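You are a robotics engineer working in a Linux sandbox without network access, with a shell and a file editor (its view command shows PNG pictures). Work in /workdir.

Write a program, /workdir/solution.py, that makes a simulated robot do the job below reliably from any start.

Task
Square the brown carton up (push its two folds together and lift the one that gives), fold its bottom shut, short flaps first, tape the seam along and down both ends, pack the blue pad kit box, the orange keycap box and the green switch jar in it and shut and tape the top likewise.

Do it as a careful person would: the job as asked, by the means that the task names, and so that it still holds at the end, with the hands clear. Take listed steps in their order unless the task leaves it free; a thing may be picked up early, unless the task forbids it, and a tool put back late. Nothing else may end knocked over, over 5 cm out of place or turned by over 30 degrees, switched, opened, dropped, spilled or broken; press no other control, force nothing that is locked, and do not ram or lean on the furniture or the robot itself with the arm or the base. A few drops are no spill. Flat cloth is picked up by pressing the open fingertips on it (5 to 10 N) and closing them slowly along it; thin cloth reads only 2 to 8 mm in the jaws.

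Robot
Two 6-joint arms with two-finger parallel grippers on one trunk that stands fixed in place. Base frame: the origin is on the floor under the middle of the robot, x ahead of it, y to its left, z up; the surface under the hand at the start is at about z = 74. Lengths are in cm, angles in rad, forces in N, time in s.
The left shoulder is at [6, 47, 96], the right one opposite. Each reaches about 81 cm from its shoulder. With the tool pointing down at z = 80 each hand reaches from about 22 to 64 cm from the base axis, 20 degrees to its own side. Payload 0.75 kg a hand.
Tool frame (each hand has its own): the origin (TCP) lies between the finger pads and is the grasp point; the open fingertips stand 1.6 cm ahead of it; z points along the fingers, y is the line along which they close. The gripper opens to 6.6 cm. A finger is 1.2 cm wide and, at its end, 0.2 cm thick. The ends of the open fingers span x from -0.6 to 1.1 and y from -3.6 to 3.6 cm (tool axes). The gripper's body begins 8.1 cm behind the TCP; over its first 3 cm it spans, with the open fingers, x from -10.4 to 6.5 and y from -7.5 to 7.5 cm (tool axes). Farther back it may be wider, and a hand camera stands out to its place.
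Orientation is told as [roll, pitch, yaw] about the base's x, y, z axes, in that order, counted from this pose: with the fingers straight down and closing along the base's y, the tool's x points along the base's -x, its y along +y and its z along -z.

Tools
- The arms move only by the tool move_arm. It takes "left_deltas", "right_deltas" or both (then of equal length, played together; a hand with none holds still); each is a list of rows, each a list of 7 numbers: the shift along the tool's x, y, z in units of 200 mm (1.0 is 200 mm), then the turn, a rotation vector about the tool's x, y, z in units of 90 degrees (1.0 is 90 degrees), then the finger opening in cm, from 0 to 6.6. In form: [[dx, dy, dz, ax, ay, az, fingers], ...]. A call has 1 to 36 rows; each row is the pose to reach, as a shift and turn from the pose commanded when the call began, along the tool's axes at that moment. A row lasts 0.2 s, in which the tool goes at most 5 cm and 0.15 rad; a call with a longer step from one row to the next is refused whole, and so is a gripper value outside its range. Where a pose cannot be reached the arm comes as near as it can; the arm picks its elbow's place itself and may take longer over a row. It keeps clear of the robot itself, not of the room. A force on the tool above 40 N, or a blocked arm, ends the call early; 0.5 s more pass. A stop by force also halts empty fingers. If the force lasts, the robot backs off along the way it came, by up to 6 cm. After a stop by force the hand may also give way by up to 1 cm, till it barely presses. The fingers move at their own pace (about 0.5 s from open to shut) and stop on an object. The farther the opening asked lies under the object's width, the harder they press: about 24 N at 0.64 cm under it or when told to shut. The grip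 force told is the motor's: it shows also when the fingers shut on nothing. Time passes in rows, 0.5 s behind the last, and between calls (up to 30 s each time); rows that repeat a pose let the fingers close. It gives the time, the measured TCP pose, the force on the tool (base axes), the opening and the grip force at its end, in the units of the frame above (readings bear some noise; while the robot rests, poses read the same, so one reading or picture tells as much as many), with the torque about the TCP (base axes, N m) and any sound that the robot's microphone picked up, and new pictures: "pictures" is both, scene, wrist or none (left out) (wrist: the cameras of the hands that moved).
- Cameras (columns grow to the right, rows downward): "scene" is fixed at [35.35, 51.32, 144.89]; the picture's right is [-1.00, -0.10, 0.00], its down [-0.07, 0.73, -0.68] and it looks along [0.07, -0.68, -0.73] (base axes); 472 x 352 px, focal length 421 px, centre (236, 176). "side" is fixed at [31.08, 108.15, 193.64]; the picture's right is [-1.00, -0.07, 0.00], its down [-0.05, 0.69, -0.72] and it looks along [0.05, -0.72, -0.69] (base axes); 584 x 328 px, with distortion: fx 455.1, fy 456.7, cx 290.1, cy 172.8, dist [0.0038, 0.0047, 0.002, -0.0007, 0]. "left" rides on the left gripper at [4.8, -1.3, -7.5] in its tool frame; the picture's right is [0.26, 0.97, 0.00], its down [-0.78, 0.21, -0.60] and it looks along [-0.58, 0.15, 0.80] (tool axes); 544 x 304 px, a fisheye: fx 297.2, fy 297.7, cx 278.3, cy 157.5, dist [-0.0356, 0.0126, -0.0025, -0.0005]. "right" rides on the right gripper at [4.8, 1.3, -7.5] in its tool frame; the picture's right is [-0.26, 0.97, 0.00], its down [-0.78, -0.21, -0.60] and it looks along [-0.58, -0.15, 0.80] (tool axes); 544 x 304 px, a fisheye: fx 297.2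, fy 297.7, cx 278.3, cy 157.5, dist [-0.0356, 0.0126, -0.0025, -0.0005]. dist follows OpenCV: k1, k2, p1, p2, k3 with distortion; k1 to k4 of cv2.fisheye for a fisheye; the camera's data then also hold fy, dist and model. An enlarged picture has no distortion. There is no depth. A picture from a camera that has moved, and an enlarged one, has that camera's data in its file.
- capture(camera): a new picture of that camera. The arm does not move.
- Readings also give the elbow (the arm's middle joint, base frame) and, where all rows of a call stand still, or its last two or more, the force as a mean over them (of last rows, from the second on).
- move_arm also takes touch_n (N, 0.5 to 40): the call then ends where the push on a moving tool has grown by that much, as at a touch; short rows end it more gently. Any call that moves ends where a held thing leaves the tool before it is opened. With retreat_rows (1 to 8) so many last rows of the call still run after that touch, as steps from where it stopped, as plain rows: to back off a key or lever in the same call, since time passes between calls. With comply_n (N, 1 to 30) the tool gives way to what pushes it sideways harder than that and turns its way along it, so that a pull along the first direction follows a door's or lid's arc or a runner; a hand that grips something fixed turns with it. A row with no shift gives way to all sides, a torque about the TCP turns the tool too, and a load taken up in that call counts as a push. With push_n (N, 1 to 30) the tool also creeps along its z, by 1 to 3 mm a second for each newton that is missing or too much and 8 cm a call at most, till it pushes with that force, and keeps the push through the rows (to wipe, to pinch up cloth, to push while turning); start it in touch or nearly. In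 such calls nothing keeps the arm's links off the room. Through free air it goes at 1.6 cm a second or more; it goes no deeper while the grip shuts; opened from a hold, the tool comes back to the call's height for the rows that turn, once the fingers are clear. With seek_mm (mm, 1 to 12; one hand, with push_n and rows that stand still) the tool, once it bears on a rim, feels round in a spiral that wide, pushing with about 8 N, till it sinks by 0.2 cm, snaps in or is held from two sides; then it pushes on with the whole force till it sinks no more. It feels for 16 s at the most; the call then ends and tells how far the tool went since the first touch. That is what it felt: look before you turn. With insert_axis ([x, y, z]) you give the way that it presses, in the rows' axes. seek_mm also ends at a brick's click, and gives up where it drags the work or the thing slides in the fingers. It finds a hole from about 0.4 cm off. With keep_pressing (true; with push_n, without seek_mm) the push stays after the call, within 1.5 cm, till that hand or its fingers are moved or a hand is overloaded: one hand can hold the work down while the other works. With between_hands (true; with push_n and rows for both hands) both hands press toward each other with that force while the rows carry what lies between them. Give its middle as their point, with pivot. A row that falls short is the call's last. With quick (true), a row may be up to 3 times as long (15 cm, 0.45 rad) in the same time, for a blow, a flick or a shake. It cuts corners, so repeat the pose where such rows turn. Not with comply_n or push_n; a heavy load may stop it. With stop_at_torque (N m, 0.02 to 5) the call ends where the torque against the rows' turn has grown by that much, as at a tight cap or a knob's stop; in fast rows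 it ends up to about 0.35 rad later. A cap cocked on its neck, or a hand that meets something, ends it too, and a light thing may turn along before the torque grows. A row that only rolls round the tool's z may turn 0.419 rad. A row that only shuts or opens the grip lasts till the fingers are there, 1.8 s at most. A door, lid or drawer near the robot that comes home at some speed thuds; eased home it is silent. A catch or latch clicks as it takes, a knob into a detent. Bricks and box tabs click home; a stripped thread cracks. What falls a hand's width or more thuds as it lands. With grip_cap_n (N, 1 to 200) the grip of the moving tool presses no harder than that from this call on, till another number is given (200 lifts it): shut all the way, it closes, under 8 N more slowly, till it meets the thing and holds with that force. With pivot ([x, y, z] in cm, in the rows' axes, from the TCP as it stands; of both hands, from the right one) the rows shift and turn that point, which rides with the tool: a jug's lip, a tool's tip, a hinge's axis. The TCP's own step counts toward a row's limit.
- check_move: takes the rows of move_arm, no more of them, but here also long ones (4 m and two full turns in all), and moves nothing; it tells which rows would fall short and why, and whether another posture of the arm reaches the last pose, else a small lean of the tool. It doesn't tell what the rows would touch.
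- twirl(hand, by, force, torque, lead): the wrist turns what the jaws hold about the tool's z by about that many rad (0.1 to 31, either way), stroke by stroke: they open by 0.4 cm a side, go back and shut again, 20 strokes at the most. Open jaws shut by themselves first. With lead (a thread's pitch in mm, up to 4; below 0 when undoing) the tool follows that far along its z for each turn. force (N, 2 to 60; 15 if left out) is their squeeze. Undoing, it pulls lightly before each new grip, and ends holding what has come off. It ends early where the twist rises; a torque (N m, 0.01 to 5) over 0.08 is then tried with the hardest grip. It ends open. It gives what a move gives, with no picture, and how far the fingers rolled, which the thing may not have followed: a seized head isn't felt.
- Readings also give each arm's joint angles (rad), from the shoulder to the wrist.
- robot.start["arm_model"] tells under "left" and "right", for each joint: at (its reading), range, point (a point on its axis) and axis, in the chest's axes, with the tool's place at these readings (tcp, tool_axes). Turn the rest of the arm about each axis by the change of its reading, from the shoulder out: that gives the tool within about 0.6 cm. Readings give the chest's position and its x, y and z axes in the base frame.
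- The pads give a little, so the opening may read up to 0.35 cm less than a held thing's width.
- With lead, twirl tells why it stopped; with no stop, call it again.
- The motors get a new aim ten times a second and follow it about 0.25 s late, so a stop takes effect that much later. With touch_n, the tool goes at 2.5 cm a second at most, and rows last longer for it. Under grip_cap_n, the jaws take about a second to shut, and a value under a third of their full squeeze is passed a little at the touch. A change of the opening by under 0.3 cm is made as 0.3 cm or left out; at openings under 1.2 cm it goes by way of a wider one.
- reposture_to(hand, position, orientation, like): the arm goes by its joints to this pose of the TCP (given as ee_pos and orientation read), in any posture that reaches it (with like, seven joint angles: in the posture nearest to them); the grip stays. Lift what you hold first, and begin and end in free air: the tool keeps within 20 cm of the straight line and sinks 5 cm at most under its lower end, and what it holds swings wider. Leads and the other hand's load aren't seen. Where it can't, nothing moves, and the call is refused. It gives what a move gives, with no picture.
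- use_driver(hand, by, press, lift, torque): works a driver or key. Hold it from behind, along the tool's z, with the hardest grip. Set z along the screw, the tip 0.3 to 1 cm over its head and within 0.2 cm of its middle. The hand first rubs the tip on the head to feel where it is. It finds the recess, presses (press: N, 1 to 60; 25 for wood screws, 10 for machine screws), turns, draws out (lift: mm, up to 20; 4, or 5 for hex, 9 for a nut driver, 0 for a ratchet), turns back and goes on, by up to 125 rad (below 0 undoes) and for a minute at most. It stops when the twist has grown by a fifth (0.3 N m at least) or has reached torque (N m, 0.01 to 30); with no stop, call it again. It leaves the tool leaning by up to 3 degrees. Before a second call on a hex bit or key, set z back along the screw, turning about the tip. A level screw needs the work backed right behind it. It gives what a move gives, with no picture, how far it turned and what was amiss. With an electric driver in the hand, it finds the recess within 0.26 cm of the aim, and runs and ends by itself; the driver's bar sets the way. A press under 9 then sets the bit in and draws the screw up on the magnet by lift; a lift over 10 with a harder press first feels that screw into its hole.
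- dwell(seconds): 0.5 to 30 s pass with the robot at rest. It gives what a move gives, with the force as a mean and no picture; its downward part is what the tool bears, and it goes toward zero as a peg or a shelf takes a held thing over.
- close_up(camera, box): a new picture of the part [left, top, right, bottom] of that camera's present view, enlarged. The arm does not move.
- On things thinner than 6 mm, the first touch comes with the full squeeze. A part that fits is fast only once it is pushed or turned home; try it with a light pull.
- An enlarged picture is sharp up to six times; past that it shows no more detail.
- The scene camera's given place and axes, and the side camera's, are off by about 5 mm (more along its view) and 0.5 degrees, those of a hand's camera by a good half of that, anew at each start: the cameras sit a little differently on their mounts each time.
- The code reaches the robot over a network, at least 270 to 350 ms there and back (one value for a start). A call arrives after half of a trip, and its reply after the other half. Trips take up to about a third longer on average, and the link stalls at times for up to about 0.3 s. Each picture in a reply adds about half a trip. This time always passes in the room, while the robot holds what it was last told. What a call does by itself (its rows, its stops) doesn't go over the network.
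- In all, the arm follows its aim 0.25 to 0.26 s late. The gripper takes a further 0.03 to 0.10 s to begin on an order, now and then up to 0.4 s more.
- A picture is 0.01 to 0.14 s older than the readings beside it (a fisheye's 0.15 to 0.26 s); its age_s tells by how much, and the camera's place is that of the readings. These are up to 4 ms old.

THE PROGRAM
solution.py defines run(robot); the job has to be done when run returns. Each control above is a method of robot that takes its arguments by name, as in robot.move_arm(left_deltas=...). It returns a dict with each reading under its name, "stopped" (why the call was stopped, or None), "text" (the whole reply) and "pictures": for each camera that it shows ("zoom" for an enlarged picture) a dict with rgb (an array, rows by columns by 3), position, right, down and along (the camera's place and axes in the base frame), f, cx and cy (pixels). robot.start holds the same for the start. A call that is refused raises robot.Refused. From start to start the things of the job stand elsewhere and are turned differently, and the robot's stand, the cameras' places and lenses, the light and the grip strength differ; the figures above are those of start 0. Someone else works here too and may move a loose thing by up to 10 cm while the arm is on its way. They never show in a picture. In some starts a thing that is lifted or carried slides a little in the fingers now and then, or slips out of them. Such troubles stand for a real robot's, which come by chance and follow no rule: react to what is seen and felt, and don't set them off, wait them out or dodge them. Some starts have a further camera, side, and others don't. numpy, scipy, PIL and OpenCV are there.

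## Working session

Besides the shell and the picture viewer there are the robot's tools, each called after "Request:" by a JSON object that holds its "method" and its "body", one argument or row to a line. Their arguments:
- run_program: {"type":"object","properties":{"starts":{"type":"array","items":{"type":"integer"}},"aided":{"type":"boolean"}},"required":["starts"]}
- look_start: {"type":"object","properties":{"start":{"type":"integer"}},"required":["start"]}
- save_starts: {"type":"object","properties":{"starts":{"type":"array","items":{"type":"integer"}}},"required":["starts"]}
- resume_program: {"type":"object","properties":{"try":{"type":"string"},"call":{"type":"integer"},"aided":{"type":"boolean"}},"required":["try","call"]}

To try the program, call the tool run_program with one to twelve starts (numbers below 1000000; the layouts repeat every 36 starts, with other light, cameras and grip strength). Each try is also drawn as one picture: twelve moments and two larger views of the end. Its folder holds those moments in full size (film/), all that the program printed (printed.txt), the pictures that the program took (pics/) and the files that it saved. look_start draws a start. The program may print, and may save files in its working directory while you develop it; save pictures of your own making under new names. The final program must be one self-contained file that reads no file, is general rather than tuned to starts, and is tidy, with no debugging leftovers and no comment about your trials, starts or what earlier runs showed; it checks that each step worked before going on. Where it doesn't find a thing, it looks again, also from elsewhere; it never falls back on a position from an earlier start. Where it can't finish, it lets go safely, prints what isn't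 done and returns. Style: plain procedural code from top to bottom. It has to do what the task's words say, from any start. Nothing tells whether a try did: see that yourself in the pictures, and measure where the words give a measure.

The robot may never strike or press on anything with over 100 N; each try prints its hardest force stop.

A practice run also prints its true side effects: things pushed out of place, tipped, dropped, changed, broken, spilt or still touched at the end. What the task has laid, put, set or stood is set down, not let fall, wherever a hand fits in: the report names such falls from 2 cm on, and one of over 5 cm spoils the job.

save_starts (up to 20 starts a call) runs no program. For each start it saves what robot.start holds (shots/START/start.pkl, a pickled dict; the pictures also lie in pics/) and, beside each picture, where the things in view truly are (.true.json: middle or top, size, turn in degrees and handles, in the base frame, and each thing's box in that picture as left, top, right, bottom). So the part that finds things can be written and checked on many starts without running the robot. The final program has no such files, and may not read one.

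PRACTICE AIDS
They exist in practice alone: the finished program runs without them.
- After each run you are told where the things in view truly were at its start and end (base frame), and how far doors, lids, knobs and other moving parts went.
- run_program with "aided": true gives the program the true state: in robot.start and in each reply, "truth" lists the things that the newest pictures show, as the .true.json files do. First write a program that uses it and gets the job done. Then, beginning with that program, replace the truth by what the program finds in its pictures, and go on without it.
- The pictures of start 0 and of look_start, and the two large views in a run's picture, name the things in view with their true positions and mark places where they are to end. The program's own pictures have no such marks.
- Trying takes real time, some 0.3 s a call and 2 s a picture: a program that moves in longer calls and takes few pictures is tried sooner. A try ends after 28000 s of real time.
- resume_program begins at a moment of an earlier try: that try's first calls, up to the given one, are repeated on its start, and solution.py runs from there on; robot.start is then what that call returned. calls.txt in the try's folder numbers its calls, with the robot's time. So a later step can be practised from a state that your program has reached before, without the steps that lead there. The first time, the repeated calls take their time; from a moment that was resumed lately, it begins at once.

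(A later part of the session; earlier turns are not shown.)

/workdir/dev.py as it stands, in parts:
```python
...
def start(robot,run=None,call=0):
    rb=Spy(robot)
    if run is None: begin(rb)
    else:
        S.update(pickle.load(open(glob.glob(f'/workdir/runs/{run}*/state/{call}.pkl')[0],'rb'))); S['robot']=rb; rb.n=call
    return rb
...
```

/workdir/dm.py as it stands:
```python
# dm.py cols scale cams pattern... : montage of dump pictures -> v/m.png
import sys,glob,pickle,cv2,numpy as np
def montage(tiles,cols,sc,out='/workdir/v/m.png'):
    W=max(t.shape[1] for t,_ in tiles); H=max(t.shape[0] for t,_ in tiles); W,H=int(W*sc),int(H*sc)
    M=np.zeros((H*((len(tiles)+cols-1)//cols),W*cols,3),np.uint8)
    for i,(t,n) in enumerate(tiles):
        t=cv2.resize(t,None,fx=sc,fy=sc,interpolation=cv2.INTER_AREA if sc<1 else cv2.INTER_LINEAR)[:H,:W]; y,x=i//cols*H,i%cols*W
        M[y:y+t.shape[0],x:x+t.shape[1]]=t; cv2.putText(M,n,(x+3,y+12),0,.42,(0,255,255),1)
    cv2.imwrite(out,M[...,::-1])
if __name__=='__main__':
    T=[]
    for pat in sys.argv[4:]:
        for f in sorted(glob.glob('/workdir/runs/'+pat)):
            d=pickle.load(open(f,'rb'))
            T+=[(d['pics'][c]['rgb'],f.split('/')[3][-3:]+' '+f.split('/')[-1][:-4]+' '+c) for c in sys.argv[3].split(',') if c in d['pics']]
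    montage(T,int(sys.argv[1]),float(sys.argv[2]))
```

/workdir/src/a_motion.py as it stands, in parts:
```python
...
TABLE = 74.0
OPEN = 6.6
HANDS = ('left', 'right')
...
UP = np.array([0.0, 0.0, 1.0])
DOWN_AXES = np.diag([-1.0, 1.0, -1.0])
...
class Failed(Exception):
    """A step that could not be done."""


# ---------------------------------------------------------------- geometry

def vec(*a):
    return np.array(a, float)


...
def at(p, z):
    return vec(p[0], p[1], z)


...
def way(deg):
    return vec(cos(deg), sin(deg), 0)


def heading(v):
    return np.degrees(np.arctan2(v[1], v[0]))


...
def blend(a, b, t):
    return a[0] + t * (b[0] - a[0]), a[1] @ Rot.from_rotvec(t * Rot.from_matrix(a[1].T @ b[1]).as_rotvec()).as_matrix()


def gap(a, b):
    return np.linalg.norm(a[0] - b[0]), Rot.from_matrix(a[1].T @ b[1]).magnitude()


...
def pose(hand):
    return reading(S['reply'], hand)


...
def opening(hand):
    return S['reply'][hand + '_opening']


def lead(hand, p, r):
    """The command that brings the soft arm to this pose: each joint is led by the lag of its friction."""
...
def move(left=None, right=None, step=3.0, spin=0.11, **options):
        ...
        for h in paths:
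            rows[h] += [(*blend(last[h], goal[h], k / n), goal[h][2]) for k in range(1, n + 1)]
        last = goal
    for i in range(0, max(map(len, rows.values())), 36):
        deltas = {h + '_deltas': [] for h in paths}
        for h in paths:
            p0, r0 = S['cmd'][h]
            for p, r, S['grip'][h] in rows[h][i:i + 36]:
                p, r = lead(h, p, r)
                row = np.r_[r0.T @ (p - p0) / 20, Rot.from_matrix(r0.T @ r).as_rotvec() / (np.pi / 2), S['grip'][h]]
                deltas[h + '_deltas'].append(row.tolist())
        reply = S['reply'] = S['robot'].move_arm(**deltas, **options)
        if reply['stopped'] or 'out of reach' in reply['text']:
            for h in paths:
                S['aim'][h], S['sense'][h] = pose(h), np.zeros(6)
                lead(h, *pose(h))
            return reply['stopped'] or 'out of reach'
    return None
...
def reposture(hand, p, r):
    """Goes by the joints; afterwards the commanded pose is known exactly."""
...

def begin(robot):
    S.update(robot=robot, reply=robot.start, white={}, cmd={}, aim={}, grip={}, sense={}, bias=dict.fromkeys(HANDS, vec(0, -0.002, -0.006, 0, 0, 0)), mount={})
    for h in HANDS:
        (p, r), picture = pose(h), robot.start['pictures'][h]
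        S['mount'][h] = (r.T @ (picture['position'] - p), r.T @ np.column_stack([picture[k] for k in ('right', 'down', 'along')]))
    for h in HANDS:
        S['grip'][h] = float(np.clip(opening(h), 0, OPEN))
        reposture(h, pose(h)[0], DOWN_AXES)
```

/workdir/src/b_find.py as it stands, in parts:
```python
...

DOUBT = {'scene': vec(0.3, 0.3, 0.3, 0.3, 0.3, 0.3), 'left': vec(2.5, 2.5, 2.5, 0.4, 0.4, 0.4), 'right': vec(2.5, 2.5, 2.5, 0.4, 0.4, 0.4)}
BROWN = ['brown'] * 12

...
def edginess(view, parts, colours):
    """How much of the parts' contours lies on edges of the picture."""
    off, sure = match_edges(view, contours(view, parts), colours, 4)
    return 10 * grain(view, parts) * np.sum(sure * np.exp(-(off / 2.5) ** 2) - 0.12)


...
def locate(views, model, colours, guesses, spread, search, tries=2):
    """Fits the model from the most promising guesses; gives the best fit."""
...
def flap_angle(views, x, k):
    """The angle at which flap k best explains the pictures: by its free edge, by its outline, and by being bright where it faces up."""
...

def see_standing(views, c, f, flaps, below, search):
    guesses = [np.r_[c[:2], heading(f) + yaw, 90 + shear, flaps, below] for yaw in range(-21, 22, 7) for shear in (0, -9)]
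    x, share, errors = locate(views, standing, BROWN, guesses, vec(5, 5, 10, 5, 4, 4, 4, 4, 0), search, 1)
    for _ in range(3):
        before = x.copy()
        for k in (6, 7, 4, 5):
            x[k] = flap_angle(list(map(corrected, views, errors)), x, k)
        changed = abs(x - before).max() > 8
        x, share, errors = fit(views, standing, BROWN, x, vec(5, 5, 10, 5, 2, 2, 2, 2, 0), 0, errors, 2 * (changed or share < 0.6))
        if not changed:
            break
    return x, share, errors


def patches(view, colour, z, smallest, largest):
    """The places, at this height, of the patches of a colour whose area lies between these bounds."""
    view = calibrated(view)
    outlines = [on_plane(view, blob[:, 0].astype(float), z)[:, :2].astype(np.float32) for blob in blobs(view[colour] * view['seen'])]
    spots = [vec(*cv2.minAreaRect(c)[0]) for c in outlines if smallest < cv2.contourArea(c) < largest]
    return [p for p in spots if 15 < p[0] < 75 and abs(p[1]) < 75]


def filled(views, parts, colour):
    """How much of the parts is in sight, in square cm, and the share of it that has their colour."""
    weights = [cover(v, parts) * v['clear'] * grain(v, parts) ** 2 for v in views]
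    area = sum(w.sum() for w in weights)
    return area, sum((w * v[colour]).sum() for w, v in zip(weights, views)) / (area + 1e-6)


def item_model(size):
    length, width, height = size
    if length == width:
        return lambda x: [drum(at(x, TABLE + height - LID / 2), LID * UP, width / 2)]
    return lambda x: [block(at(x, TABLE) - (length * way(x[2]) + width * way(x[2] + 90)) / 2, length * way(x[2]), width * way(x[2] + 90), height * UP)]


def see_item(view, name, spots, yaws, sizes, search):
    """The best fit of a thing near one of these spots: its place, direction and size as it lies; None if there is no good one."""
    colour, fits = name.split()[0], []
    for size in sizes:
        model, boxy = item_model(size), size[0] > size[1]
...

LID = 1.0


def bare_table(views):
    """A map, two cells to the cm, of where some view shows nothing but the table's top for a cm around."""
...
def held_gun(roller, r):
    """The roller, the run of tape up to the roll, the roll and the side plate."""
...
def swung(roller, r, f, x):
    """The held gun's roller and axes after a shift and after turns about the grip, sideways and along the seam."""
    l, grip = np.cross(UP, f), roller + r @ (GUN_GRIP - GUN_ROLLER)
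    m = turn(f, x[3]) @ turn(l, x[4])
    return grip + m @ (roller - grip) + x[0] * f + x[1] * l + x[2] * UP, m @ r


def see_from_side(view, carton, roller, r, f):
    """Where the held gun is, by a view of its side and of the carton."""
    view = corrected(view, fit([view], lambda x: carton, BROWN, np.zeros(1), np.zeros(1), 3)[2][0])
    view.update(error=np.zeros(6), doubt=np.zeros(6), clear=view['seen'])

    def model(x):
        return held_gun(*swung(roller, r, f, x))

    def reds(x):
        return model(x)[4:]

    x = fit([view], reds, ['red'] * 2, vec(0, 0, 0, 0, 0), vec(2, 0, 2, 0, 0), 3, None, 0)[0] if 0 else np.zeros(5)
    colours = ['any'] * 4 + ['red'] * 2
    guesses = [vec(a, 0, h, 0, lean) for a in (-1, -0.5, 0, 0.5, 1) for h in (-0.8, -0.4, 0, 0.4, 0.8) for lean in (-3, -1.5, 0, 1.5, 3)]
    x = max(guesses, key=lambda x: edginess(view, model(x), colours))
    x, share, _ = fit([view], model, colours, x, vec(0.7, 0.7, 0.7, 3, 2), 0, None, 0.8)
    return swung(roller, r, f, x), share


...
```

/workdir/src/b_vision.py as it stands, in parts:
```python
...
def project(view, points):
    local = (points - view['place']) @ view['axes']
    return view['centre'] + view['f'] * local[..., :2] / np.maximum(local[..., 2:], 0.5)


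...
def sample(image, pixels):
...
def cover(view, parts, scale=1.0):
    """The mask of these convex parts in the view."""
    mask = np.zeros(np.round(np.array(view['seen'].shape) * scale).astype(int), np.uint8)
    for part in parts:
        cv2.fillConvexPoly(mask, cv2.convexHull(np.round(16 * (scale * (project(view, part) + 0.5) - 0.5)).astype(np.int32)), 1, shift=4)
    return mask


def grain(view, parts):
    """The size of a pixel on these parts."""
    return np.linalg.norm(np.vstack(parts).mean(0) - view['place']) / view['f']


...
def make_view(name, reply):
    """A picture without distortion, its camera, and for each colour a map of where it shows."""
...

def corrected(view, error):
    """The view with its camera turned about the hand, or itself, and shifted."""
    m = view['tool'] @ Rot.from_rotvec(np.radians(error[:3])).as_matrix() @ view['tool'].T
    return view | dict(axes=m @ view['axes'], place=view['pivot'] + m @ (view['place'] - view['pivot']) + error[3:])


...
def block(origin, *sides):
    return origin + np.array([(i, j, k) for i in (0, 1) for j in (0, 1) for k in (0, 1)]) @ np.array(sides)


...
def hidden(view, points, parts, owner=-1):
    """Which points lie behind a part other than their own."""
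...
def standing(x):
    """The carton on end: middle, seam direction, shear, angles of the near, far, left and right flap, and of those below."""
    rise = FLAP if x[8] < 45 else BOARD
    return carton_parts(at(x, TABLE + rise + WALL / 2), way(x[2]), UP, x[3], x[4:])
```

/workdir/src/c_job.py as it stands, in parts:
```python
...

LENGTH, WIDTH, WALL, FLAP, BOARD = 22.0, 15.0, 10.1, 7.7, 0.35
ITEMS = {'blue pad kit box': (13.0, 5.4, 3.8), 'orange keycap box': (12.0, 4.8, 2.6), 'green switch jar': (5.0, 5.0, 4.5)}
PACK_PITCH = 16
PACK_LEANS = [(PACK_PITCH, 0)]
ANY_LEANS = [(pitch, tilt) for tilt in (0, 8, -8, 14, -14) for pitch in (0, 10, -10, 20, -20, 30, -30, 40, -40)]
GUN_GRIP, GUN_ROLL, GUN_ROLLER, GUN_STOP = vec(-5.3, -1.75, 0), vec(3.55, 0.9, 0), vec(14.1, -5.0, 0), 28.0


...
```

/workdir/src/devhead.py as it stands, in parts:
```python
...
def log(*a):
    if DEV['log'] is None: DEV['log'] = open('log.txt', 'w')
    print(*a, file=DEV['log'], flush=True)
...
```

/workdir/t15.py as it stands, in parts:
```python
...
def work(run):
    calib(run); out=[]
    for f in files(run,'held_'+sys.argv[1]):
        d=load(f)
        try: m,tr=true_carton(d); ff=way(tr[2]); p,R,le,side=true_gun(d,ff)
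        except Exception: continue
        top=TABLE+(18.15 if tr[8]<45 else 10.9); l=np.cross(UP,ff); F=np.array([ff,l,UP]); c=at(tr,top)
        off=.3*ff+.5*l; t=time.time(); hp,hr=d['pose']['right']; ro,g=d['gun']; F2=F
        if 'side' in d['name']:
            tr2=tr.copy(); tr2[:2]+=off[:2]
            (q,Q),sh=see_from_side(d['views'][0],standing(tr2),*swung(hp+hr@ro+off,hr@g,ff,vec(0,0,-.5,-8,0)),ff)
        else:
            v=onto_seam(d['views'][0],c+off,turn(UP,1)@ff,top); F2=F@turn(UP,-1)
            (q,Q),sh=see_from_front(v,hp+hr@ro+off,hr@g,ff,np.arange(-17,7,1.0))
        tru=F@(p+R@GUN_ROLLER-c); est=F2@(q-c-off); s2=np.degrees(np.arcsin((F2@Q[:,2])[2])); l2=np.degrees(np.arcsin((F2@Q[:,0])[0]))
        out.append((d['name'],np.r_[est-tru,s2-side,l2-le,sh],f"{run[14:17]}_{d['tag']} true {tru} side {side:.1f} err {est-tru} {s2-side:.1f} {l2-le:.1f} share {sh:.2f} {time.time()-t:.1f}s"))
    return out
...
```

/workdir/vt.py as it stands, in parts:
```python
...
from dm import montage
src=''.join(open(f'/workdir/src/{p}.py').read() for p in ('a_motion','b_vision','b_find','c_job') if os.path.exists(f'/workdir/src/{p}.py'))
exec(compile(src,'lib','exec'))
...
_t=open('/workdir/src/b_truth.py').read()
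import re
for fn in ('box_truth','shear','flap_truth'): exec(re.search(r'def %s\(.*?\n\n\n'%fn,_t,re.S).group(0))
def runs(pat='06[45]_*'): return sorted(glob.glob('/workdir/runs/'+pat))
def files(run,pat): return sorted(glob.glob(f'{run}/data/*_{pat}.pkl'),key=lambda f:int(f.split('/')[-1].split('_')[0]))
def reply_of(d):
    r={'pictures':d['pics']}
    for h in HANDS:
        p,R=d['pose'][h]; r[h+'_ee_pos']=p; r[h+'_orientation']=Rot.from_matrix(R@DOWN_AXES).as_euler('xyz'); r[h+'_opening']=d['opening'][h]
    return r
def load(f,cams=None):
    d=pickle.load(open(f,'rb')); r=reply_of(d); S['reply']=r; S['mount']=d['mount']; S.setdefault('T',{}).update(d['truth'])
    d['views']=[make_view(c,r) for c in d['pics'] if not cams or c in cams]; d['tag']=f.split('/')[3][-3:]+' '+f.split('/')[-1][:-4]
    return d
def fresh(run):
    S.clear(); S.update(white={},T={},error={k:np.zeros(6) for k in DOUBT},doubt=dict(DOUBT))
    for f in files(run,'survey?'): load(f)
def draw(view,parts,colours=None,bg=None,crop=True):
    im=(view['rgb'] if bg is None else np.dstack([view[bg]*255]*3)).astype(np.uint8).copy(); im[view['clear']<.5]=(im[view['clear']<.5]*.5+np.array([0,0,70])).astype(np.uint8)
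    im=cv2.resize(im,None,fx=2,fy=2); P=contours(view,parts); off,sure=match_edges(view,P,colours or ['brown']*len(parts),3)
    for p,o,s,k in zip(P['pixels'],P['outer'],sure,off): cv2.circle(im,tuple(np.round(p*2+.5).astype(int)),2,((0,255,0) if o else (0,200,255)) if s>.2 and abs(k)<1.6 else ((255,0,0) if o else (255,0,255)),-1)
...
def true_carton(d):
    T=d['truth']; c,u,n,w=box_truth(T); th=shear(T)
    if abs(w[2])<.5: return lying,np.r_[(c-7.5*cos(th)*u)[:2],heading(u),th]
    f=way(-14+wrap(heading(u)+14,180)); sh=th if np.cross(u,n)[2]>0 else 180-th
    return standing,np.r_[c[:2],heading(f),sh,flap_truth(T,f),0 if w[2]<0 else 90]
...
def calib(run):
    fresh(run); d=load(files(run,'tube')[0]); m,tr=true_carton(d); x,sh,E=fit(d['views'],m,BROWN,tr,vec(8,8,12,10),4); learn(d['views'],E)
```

View /workdir/v/a.png

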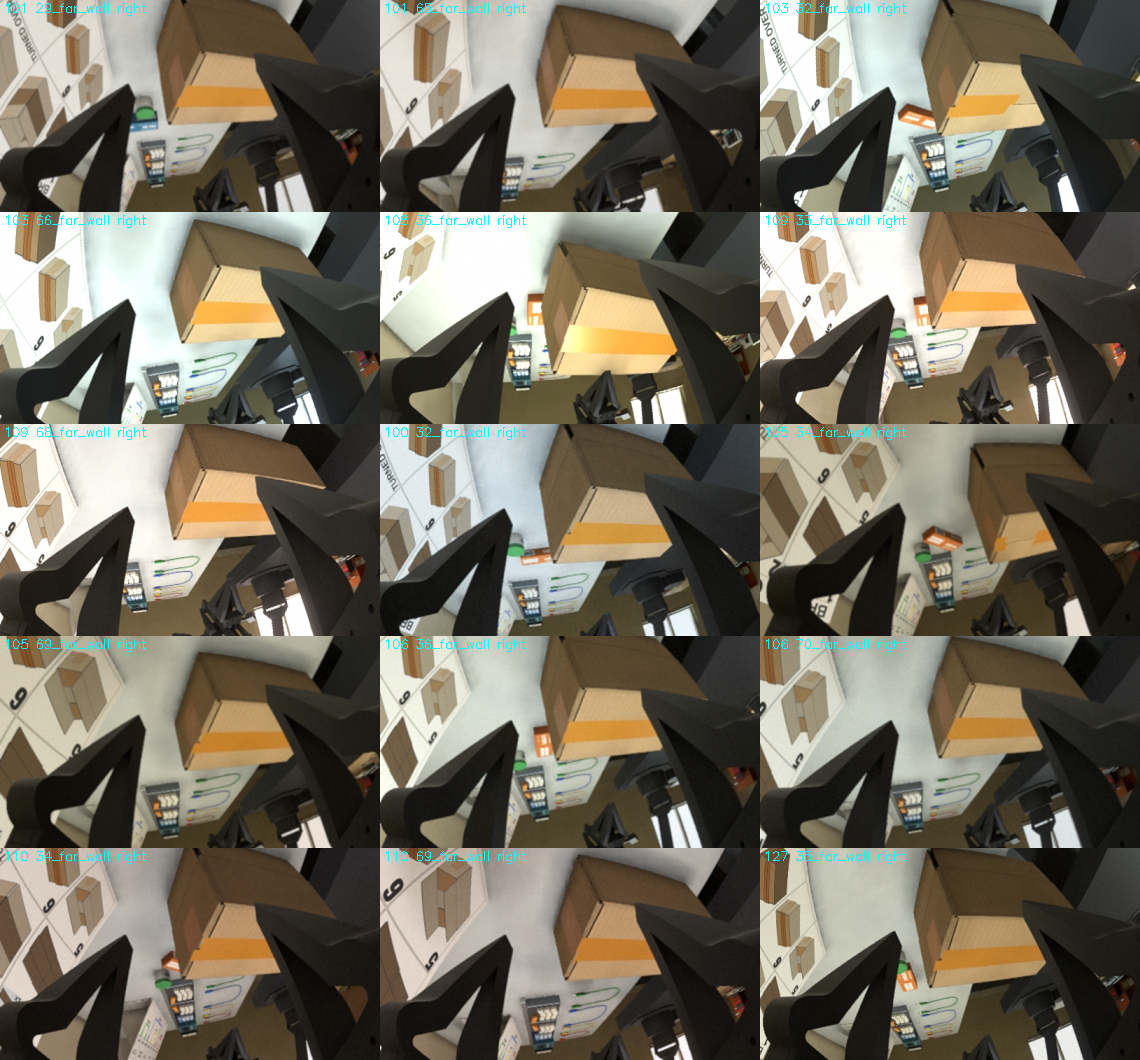

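View /workdir/v/b.png

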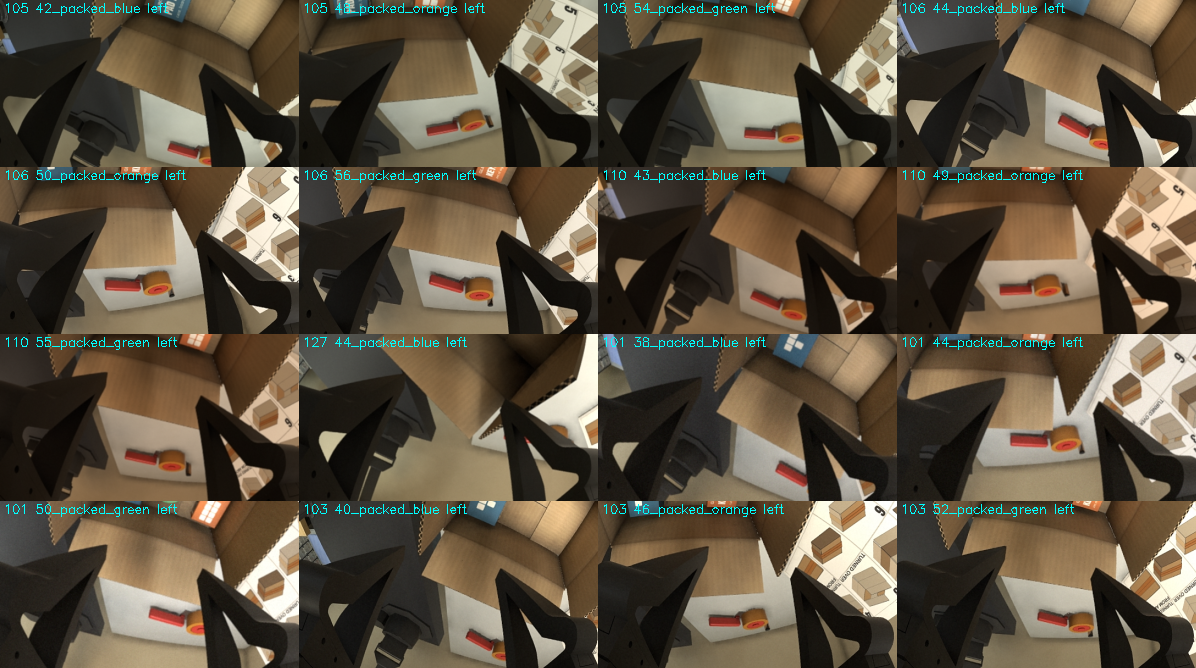

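```bash
cd /workdir && python3 dm.py 4 0.55 left,right '065_start106/data/5?_spread*' '065_start110/data/5?_spread*' && cp v/m.png v/b.png
```

```text
(no output)
```

View /workdir/v/b.png

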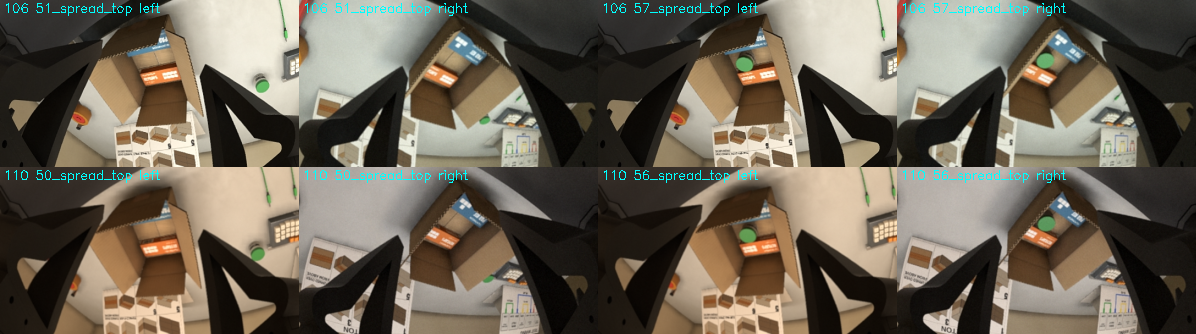

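```bash
cd /workdir && export OMP_NUM_THREADS=1 OPENBLAS_NUM_THREADS=1 && cat > t16.py <<'E'
from vt import *
from multiprocessing import Pool
def work(run):
    calib(run); out=[]
    for f in files(run,'far_wall'):
        d=load(f)
        try: m,tr=true_carton(d)
        except Exception: continue
        tr[4:8]=90
        x,sh,E=fit(d['views'],standing,BROWN,tr,np.zeros(9),3); v=corrected(d['views'][0],E[0]); P=standing(x)
        ff=way(x[2]); l=np.cross(UP,ff); top=max(p[:,2].max() for p in P); c=at(x,top)
        pts=np.array([c+11.35*ff-h*UP for h in np.arange(8,0,-.1)]+[c+a*ff for a in np.arange(11,-11,-.1)])
        g=pts[:,None]+np.arange(-7,7,.1)[:,None]*l
        im=sample(v['rgb'],project(v,g)); im[:80]=255*np.clip(.5+1.6*np.log((im[:80]+4)/(np.median(im[:80],(0,1))+4)),0,1)
        lab=np.dstack([sample(v[k],project(v,g)) for k in ('light','a','b')])
        dd=lambda r:(lab[r,52:88].mean((0,1))-np.r_['1',lab[r,25:40],lab[r,100:115]].mean((0,1))).round(2).tolist()
        out.append((im.astype(np.uint8),d['tag'][:6],f"{d['tag']} sh {sh:.2f} {dd(slice(66,74))} {dd(slice(50,60))} {dd(slice(33,42))} low {dd(slice(5,15))}"))
    return out
with Pool(2) as p: R=sum(p.map(work,runs('06[45]_*')),[])
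for r in R: print(r[2])
montage([r[:2] for r in R],8,1.0)
E
python3 t16.py
```

```text
101 29_far_wall sh 0.73 [0.20000000298023224, 0.05000000074505806, -0.07000000029802322] [0.23000000417232513, 0.03999999910593033, -0.10000000149011612] [0.20999999344348907, 0.05000000074505806, -0.09000000357627869] low [0.0, 0.0, 0.0]
101 65_far_wall sh 0.75 [0.07999999821186066, 0.07999999821186066, 0.019999999552965164] [0.20000000298023224, 0.029999999329447746, -0.07999999821186066] [0.23999999463558197, 0.019999999552965164, -0.11999999731779099] low [0.2800000011920929, 0.009999999776482582, -0.15000000596046448]
103 32_far_wall sh 0.85 [0.10000000149011612, 0.09000000357627869, 0.0] [0.12999999523162842, 0.07999999821186066, -0.019999999552965164] [0.12999999523162842, 0.07999999821186066, -0.029999999329447746] low [0.0, -0.0, 0.0]
103 66_far_wall sh 0.95 [0.09000000357627869, 0.09000000357627869, -0.009999999776482582] [0.11999999731779099, 0.07999999821186066, -0.029999999329447746] [0.12999999523162842, 0.07000000029802322, -0.03999999910593033] low [0.10999999940395355, 0.07000000029802322, -0.029999999329447746]
108 36_far_wall sh 0.09 [0.23000000417232513, 0.029999999329447746, -0.10999999940395355] [0.1899999976158142, 0.029999999329447746, -0.09000000357627869] [0.009999999776482582, 0.0, 0.0] low [0.019999999552965164, 0.0, 0.0]
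109 33_far_wall sh 0.67 [0.18000000715255737, 0.029999999329447746, -0.05000000074505806] [0.20999999344348907, 0.019999999552965164, -0.07999999821186066] [0.1899999976158142, 0.029999999329447746, -0.07000000029802322] low [-0.0, 0.0, 0.0]
109 68_far_wall sh 0.69 [0.10999999940395355, 0.05000000074505806, -0.019999999552965164] [0.15000000596046448, 0.03999999910593033, -0.05000000074505806] [0.17000000178813934, 0.029999999329447746, -0.07000000029802322] low [0.1899999976158142, 0.019999999552965164, -0.07999999821186066]
100 32_far_wall sh 0.61 [-0.009999999776482582, -0.0, 0.009999999776482582] [-0.009999999776482582, -0.0, 0.0] [-0.019999999552965164, 0.0, 0.0] low [-0.009999999776482582, -0.0, 0.009999999776482582]
105 34_far_wall sh 0.82 [0.03999999910593033, 0.14000000059604645, 0.12999999523162842] [0.07999999821186066, 0.11999999731779099, 0.07000000029802322] [0.05999999865889549, 0.11999999731779099, 0.07000000029802322] low [-0.009999999776482582, -0.0, 0.009999999776482582]
105 69_far_wall sh 0.94 [0.10000000149011612, 0.07000000029802322, -0.019999999552965164] [0.15000000596046448, 0.05999999865889549, -0.05999999865889549] [0.15000000596046448, 0.07000000029802322, -0.05999999865889549] low [0.009999999776482582, 0.019999999552965164, 0.009999999776482582]
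106 36_far_wall sh 0.64 [0.23999999463558197, 0.029999999329447746, -0.10000000149011612] [0.25999999046325684, 0.019999999552965164, -0.11999999731779099] [0.2199999988079071, 0.03999999910593033, -0.10999999940395355] low [0.009999999776482582, -0.009999999776482582, 0.0]
106 70_far_wall sh 0.77 [0.10999999940395355, 0.07999999821186066, -0.019999999552965164] [0.14000000059604645, 0.07000000029802322, -0.05000000074505806] [0.17000000178813934, 0.05999999865889549, -0.07000000029802322] low [0.20000000298023224, 0.05000000074505806, -0.10000000149011612]
110 34_far_wall sh 0.82 [0.12999999523162842, 0.07999999821186066, -0.029999999329447746] [0.15000000596046448, 0.07000000029802322, -0.03999999910593033] [0.15000000596046448, 0.07000000029802322, -0.05000000074505806] low [0.0, -0.0, 0.0]
110 69_far_wall sh 0.92 [0.12999999523162842, 0.07999999821186066, -0.05000000074505806] [0.17000000178813934, 0.05999999865889549, -0.07000000029802322] [0.1899999976158142, 0.05000000074505806, -0.09000000357627869] low [0.1899999976158142, 0.05000000074505806, -0.09000000357627869]
127 35_far_wall sh 0.74 [0.1599999964237213, 0.09000000357627869, -0.0] [0.18000000715255737, 0.07000000029802322, -0.029999999329447746] [0.15000000596046448, 0.07000000029802322, -0.019999999552965164] low [0.009999999776482582, -0.0, -0.0]
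```

View /workdir/v/m.png

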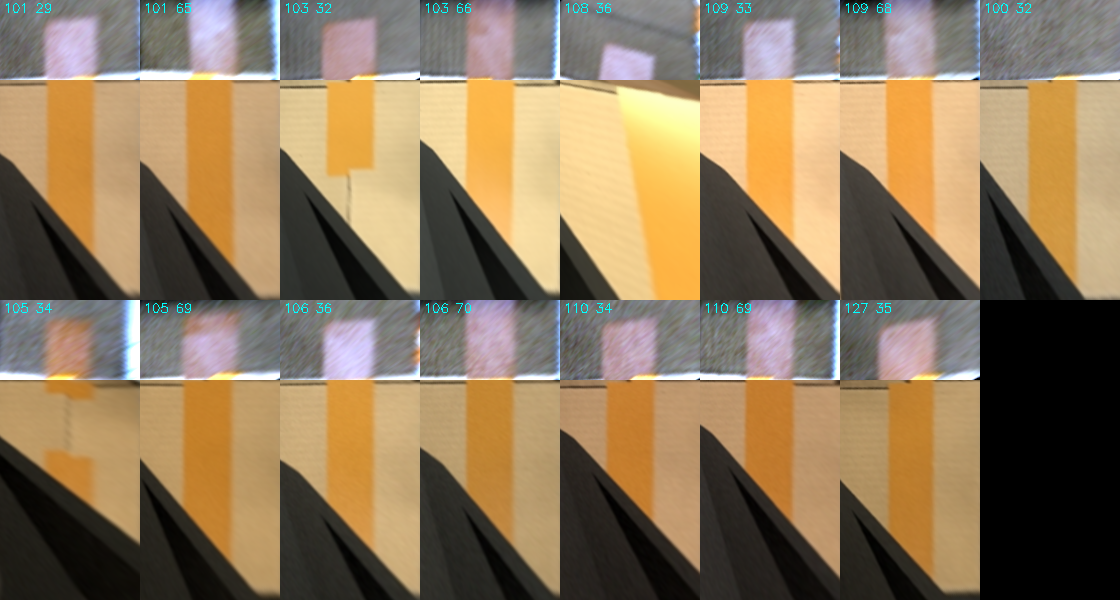

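```bash
cd /workdir && cp -r src /tmp/src_bak4 && df -h . | tail -1 && du -sh runs && cat t10.py t5.py t13.py && for d in runs/06[45]*; do grep -h "'name': 'red tape gun'" $d/log.txt | cut -c25-110 | tr '\n' ' '; python3 -c "
import pickle,glob,sys
d=pickle.load(open(glob.glob('$d/data/*survey1*')[0],'rb')); g=d['truth'].get('red tape gun'); print(' <- ',g and (g['centre'],g['yaw']))"; done | sed "s/'size': \[[^]]*\]//g; s/'centre'://g; s/'tilt.//g"
```

```text
/dev/vda        252G  4.0G   78G   5% /
2.5G	runs
import vt
from vt import *
from multiprocessing import Pool
vt.DEV={'v':len(sys.argv)>2}; vt.log=print
def work(run):
    fresh(run); out=[]
    for f in files(run,'tube')[:1]:
        d=load(f); m,tr=true_carton(d); x,sh,E=fit(d['views'],m,BROWN,tr,vec(8,8,12,10),4); learn(d['views'],E)
    for f in files(run,'*'):
        n=f.split('/')[-1][:-4].split('_')[1:]
        if n[0] not in ('survey1','survey2','look','item','gun') or n[-1] in('None','up'): continue
        d=load(f,['left','right']); V={v['name']:v for v in d['views']}
        names=[k for k in ITEMS if n[0].startswith('survey') or k.startswith(n[1])]+['red tape gun']*(n[0] in('gun','survey1'))
        for k in names:
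            t=d['truth'].get(k) or S['T'].get(k)
            if t is None: continue
            c=vec(*t['centre']); t0=time.time()
            if k in ITEMS: r=see_item(V['left'],k,[c+vec(1,-1,0)],[t['yaw']+5],[ITEMS[k]],3) if n[0]=='item' else spot_item(V['left'],k)
            else: r=spot_gun(V['right']) if n[-1] in('high','survey1') else see_gun(V['right'],[np.r_[c[:2]+(1,-1),t['yaw']+4]],3)
            e=None if r is None else np.r_[(r[0]-c)[:2],wrap(heading(r[1])-t['yaw'],180)*(k[0]!='g')]
            out.append((run[14:17]+'_'+d['tag'],k[:4],n[0]+(n[-1] if n[0] in('item','gun') else ''),e,r is not None and k in ITEMS and r[2]!=ITEMS[k],c[2],time.time()-t0))
    return out
with Pool(2) as p: R=sum(p.map(work,runs(sys.argv[1])),[])
G={}
for tag,k,kind,e,side,z,t in R:
    lim=3 if kind[:3] in('sur','loo') or 'high' in kind else 1.2
    if e is None or abs(e[:2]).max()>lim or abs(e[2])>7 or side: print(tag,k,e,side,z)
    else: G.setdefault((kind,k),[]).append(np.r_[e,t])
for k,v in sorted(G.items()): print(k,len(v),np.mean(v,0),np.std(v,0)[:3])
from vt import *
from multiprocessing import Pool
def work(run):
    fresh(run); out=[]
    for f in files(run,'tube')[:2]:
        d=load(f); m,tr=true_carton(d); x,sh,E=fit(d['views'],m,BROWN,tr,vec(8,8,12,10),4); learn(d['views'],E)
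    for f in sorted(files(run,'*_bottom')+files(run,'*_top')):
        d=load(f); V=d['views']
        try: m,tr=true_carton(d)
        except Exception: continue
        if m is lying: continue
        t=time.time(); n=d['name'].split('_')[0]
        fl={'open':(0,0,0,0),'shorts':(90,90,0,0) if tr[8]<45 else (85,85,-30,-30),'longs':(90,90,50,50),'taped':(90,90,90,90),'spread':(0,0,-30,-30)}[n]
        x,sh,E=see_standing(V,tr[:2]+vec(1.5,-1.5),way(tr[2]+5),fl,tr[8],7)
        if sh>.5: learn(V,E)
        out.append((d['tag'],n,tr,x,sh,time.time()-t))
    return out
with Pool(2) as p: R=sum(p.map(work,runs(sys.argv[1])),[])
for tag,n,tr,x,sh,t in R:
    e=x-tr; cmp=e[4:8].copy()
    if n in('longs','taped'): cmp[:2]=0
    if abs(cmp).max()>6 or sh<.6 or abs(e[:2]).max()>1: print(tag,tr[3:8].round(),'err',e[:8],'%.2f'%sh)
E=np.array([r[3]-r[2] for r in R]); print(len(R),'median',np.median(E,0),'sd',E.std(0),np.mean([r[5] for r in R]))
from vt import *
T=[]; EDGES=[23,28,18,18,28,18,28,18,18,23,23,19,23,23,28,23,23,23,28,33,19,18,23,26,18,28,18,23,23,18,28,18,18,18,23,23]
for run in runs('06[45]_*'):
    fresh(run); d=load(files(run,'tube')[0]); m,tr=true_carton(d); x,sh,E=fit(d['views'],m,BROWN,tr,vec(8,8,12,10),4); learn(d['views'],E)
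    V=load(files(run,'tube')[0])['views']+sum((load(f)['views'] for f in files(run,'survey?')),[])
    B=bare_table(V); e=EDGES[int(run[-3:])%36]; print(run[-3:],e,table_edge(B))
    im=np.dstack([B*200]*3).astype(np.uint8); im[2*e,:,0]=255; im[:,2*(75+33),2]=255
    T.append((im[::-1,::-1].copy(),run[-3:]))
montage(T,4,1.1)
 <-  ([44.6, -45.6, 76.9], 4.0)
  [50.8, -46.3, 76.9], , 'yaw': -14.0, : 0, 'f   [52.1, -46.5, 76.9], , 'yaw': -9.0, : 0, 'fo  <-  ([49.8, -46.2, 76.9], -17.0)
  [41.7, -60.8, 76.9], , 'yaw': -31.0, : 0, 'f   [42.8, -61.9, 76.9], , 'yaw': -33.0, : 0, 'f  <-  ([40.6, -58.6, 76.9], -21.0)
  [53.0, -56.3, 76.9], , 'yaw': -19.0, : 0, 'f  <-  ([51.7, -55.6, 76.9], -13.0)
  [53.4, -52.8, 76.9], , 'yaw': -1.0, : 0, 'fo   [55.0, -53.6, 76.9], , 'yaw': 0.0, : 0, 'foo  <-  ([52.0, -52.8, 76.9], -7.0)
 <-  None
  [46.1, -45.2, 76.9], , 'yaw': 10.0, : 0, 'fo  <-  ([44.6, -45.6, 76.9], 4.0)
 <-  ([39.3, -42.0, 76.9], -10.0)
  [45.6, -60.1, 76.9], , 'yaw': -8.0, : 0, 'fo   [46.7, -61.3, 76.9], , 'yaw': -8.0, : 0, 'fo  <-  ([43.3, -58.6, 76.9], -9.0)
  [44.3, -51.9, 76.9], , 'yaw': -25.0, : 0, 'f   [45.6, -52.7, 76.9], , 'yaw': -26.0, : 0, 'f  <-  ([43.6, -51.1, 76.9], -24.0)
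  [40.8, -57.6, 76.9], , 'yaw': -12.0, : 0, 'f   [42.3, -58.6, 76.9], , 'yaw': -12.0, : 0, 'f  <-  ([39.3, -57.0, 76.9], -10.0)
  [59.6, -47.1, 76.9], , 'yaw': 9.0, : 0, 'foo  <-  None
```

```bash
cd /workdir && python3 - <<'E'
import re
def sub(path, old, new, n=1):
    s=open(path).read()
    assert s.count(old)>=1, (path, old[:60])
    assert n!=1 or s.count(old)==1, ('many', old[:60])
    open(path,'w').write(s.replace(old,new))
def func(path, name, new):
    s=open(path).read()
    m=re.search(r'^def %s\(.*?(?=^\S|\Z)'%name+r'', s, re.S|re.M) 
    m=re.search(r'^def %s\(.*?\n(?=\n\n\S|\Z|def )'%name, s, re.S|re.M)
    assert m, name
    rest=s[m.end():]
    if not new: rest=rest.lstrip('\n')
    open(path,'w').write(s[:m.start()]+new+rest)
open('ed.py','w').write('''import re
def sub(path, old, new, n=1):
    path='/workdir/src/'+path+'.py'; s=open(path).read()
    assert s.count(old)>=1, (path, old[:60])
    assert n!=1 or s.count(old)==1, ('many', old[:60])
    open(path,'w').write(s.replace(old,new))
def func(path, name, new):
    path='/workdir/src/'+path+'.py'; s=open(path).read()
    m=re.search(r'^def %s\\(.*?\\n(?=\\n\\n\\S|\\Z|def )'%name, s, re.S|re.M)
    assert m, name
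    rest=s[m.end():]
    if not new: rest=rest.lstrip('\\n')
    open(path,'w').write(s[:m.start()]+new.lstrip('\\n')+rest)
''')
E
python3 - <<'E'
import sys; sys.path.insert(0,'/workdir')
from ed import *
# ---- motion
sub('a_motion',"""S = {}
""","""LENGTH, WIDTH, WALL, FLAP, BOARD, LID = 22.0, 15.0, 10.1, 7.7, 0.35, 1.0
ITEMS = {'blue pad kit box': (13.0, 5.4, 3.8), 'orange keycap box': (12.0, 4.8, 2.6), 'green switch jar': (5.0, 5.0, 4.5)}
GUN_GRIP, GUN_ROLL, GUN_ROLLER = np.array([(-5.3, -1.75, 0), (3.55, 0.9, 0), (14.1, -5.0, 0)])
S = {}
""")
sub('a_motion','''    """A step that could not be done."""
''','''    """A step that could not be done."""


def need(ok, what):
    if not ok:
        raise Failed(what)
''')
sub('a_motion',"""                p, r = lead(h, p, r)
                row =""","""                before, goal = S['cmd'][h], lead(h, p, r)
                p, r = S['cmd'][h] = blend(before, goal, 1 / max(1, *(gap(before, goal) / vec(4.8, 0.146))))
                row =""")
func('a_motion','begin','''
def begin(robot):
    S.update(robot=robot, reply=robot.start, cmd={}, aim={}, grip={}, sense={}, mount={}, white={}, items={}, flaws=[])
    S['bias'] = dict.fromkeys(HANDS, vec(0, -0.002, -0.006, 0, 0, 0))
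    S['error'] = dict.fromkeys(HANDS + ('scene',), np.zeros(6))
    S['doubt'] = dict.fromkeys(HANDS, vec(2.5, 2.5, 2.5, 0.4, 0.4, 0.4)) | {'scene': np.full(6, 0.3)}
    for h in HANDS:
        (p, r), picture = pose(h), robot.start['pictures'][h]
        S['mount'][h] = (r.T @ (picture['position'] - p), r.T @ np.column_stack([picture[k] for k in ('right', 'down', 'along')]))
    for h in HANDS:
        S['grip'][h] = float(np.clip(opening(h), 0, OPEN))
        reposture(h, pose(h)[0], DOWN_AXES)
''')
# ---- vision
sub('b_vision','''def corrected(view, error):''','''def look(*cameras):
    return [make_view(name, S['reply'] | {'pictures': S['robot'].capture(camera=name)['pictures']}) for name in cameras]


def corrected(view, error):''')
sub('b_find',"""DOUBT = {'scene': vec(0.3, 0.3, 0.3, 0.3, 0.3, 0.3), 'left': vec(2.5, 2.5, 2.5, 0.4, 0.4, 0.4), 'right': vec(2.5, 2.5, 2.5, 0.4, 0.4, 0.4)}
""","")
sub('b_find',"""LID = 1.0


""","")
func('b_find','see_standing','''
def see_standing(views, c, f, flaps, below, search):
    """The standing carton with the angles of its upper flaps; the short ones only while the long ones leave them in sight."""
    guesses = [np.r_[c[:2], heading(f) + yaw, 90 + shear, flaps, below] for yaw in range(-21, 22, 7) for shear in (0, -9)]
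    x, share, errors = locate(views, standing, BROWN, guesses, vec(5, 5, 10, 5, 4, 4, 4, 4, 0), search, 1)
    for _ in range(3 * (min(flaps) < 90)):
        before = x.copy()
        for k in (6, 7, 4, 5):
            if k > 5 or max(x[6:8]) < 25:
                x[k] = flap_angle(list(map(corrected, views, errors)), x, k)
        changed = abs(x - before).max() > 8
        x, share, errors = fit(views, standing, BROWN, x, vec(5, 5, 10, 5, 2, 2, 2, 2, 0), 0, errors, 2 * (changed or share < 0.6))
        if not changed:
            break
    return x, share, errors


def shows_inside(views, c, f, name):
    """Whether a thing's colour shows in the open carton."""
    l = np.cross(UP, f)
    floor, mouth = (block(at(c, TABLE + z) - LENGTH / 2 * f - WIDTH / 2 * l, LENGTH * f, WIDTH * l, height * UP) for z, height in ((1, 6), (WALL, 0.5)))
    return max(np.sum(v[name.split()[0]] * cover(v, [floor]) * cover(v, [mouth]) * v['clear']) * grain(v, [floor]) ** 2 for v in views) > 4


def tape_marks(views, x):
    """How clearly tape shows, in the best view, at stations down the far end, along the seam and down the near end."""
    parts, f, l = standing(x), way(x[2]), way(x[2] + 90)
    top, end = at(x, np.vstack(parts)[:, 2].max()), (LENGTH / 2 + BOARD) * f
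    down = np.arange(1.2, 4.3, 1)[:, None] * UP
    across = vec(-4.6, -4, -3.4, -1.6, -1.2, -0.8, 0.8, 1.2, 1.6, 3.4, 4, 4.6)[:, None] * l
    marks = []
    for stations, tint in ((top + end - down, (1, 2, 0)), (top + np.linspace(10.2, -10.2, 25)[:, None] * f, (0, 1, 1)), (top - end - down, (1, 2, 0))):
        grid, best = stations[:, None] + across, np.zeros(len(stations))
        for view in views:
            pixels = project(view, grid)
            seen = np.all((sample(view['seen'], pixels) > 0.9) & ~hidden(view, grid, parts), 1)
            level = sample(cv2.blur(np.dstack([view[k] for k in ('light', 'a', 'b')]) @ vec(*tint), (3, 3)), pixels).reshape(-1, 4, 3).mean(2)
            best = np.maximum(best, seen * np.minimum(level[:, 1] - level[:, 0], level[:, 2] - level[:, 3]))
        marks.append(best)
    return marks
''')
func('b_find','see_from_side','''
def see_from_side(view, carton, roller, r, f):
    """Where the held gun is, by a view of its side and of the carton."""
    view = corrected(view, fit([view], lambda x: carton, BROWN, np.zeros(1), np.zeros(1), 3)[2][0])
    view.update(error=np.zeros(6), doubt=np.zeros(6), clear=view['seen'])

    def model(x):
        return held_gun(*swung(roller, r, f, x))

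    colours, fits = ['any'] * 4 + ['red'] * 2, []
    for swing in (-5, 0, 5):
        guesses = [vec(a, 0, h, swing, lean) for a in (-1, -0.5, 0, 0.5, 1) for h in (-0.8, -0.4, 0, 0.4, 0.8) for lean in (-3, -1.5, 0, 1.5, 3)]
        guess = max(guesses, key=lambda x: edginess(view, model(x), colours))
        fits.append(fit([view], model, colours, guess, vec(0.7, 0.7, 0.7, 3, 2), 0, None, 0.8))
    x, share, _ = max(fits, key=lambda found: edginess(view, model(found[0]), colours))
    return swung(roller, r, f, x), share
''')
E
sed -i "s/error={k:np.zeros(6) for k in DOUBT},doubt=dict(DOUBT)/error={k:np.zeros(6) for k in DOUBT},doubt=dict(DOUBT)/; s/^_t=open/DOUBT={'scene':np.full(6,.3),'left':vec(2.5,2.5,2.5,.4,.4,.4),'right':vec(2.5,2.5,2.5,.4,.4,.4)}; DEV={}\n_t=open/" vt.py
python3 - <<'E'
import sys; sys.path.insert(0,'/workdir')
from ed import *
sub('c_job',"""LENGTH, WIDTH, WALL, FLAP, BOARD = 22.0, 15.0, 10.1, 7.7, 0.35
ITEMS = {'blue pad kit box': (13.0, 5.4, 3.8), 'orange keycap box': (12.0, 4.8, 2.6), 'green switch jar': (5.0, 5.0, 4.5)}
""","")
sub('c_job',"GUN_GRIP, GUN_ROLL, GUN_ROLLER, GUN_STOP = vec(-5.3, -1.75, 0), vec(3.55, 0.9, 0), vec(14.1, -5.0, 0), 28.0\n","GUN_STOP = 28.0\n")
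E
export OMP_NUM_THREADS=1 OPENBLAS_NUM_THREADS=1; time python3 t15.py side | cut -c1-150; time python3 t5.py '06[45]_*' | cut -c1-170
```

```text
064_101 23_held_side true [16.3 -4.4  2.5] side 9.9 err [-0.2 -0.   0.1] 0.9 0.5 share 0.66 2.6s
064_101 59_held_side true [16.2 -4.3  2. ] side 10.0 err [-0.2  0.2  0.2] 0.1 -0.4 share 0.77 2.3s
064_103 26_held_side true [15.7 -3.8  1.3] side 9.1 err [-0.1  0.3  0.1] -0.7 -1.0 share 0.79 2.4s
064_103 60_held_side true [15.6 -4.8  1.3] side 11.4 err [0.1 0.2 0.2] 0.8 -0.4 share 0.72 2.0s
064_108 30_held_side true [16.  -2.7  3.2] side 6.9 err [0.  0.3 0.1] -0.2 0.1 share 0.64 2.9s
064_109 27_held_side true [14.9 -2.5  1.9] side 6.0 err [-0.1  0.5  0.2] -0.6 -0.1 share 0.74 2.9s
064_109 62_held_side true [15.1 -3.2  1.7] side 6.5 err [-0.1  0.5  0.3] -0.4 0.3 share 0.72 2.7s
065_100 26_held_side true [17.1 -3.4  1.3] side 7.7 err [-0.3  0.4  0.2] -0.3 0.1 share 0.69 2.7s
065_105 28_held_side true [15.4 -1.   1.2] side 3.1 err [0.2 0.7 0.3] -1.7 0.5 share 0.70 2.8s
065_105 63_held_side true [15.4 -3.8  2.8] side 9.8 err [-0.1  1.2  0.3] -3.8 -0.3 share 0.67 2.9s
065_106 30_held_side true [15.3 -4.4  1.8] side 10.5 err [-0.1  0.9  0. ] -2.2 -0.4 share 0.62 3.2s
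065_106 64_held_side true [15.3 -3.8  1.3] side 8.6 err [-0.1  0.7  0.2] -1.4 -0.4 share 0.75 2.9s
065_110 28_held_side true [15.9 -2.8  2.1] side 7.7 err [-0.2  0.3 -0. ] -1.4 -1.1 share 0.72 2.9s
065_110 63_held_side true [16.4 -0.8  1.7] side 2.4 err [0.2 0.3 0.1] -1.7 -0.2 share 0.68 2.9s
065_127 29_held_side true [16.5 -5.8  1.4] side 13.9 err [-1.4  1.1  0.7] -0.0 -0.8 share 0.38 3.0s
side 15 [-0.11, 0.35, 0.19, -0.59, -0.31, 0.7] [0.35, 0.34, 0.17, 1.19, 0.48, 0.09]
100 20_longs_bottom [88. 91. 90.  9. 49.] err [ 0.2  0.4  0.3 -0.2 -1.5 -1.8 -1.2  6.1] 0.52
108 37_taped_bottom [90.  1.  1.  1.  1.] err [ 1.   0.1 -0.4 -0.2 89.4 89.1 89.  88.9] 0.23
127 45_spread_top [ 93.   1.  -1. -33. -12.] err [ -1.    1.1 -13.   -6.2 -19.    7.1  33.5  -0.6] 0.15
108 median [ 0.  -0.1  0.1 -0.1 -0.   0.2  0.4 -0.3  0. ] sd [0.3 0.4 1.3 0.8 9.  8.7 9.1 8.6 0. ] 1.1796970168749492
real	0m30.403s
user	0m55.119s
sys	0m0.835s

real	1m24.652s
user	2m43.123s
sys	0m1.128s
```

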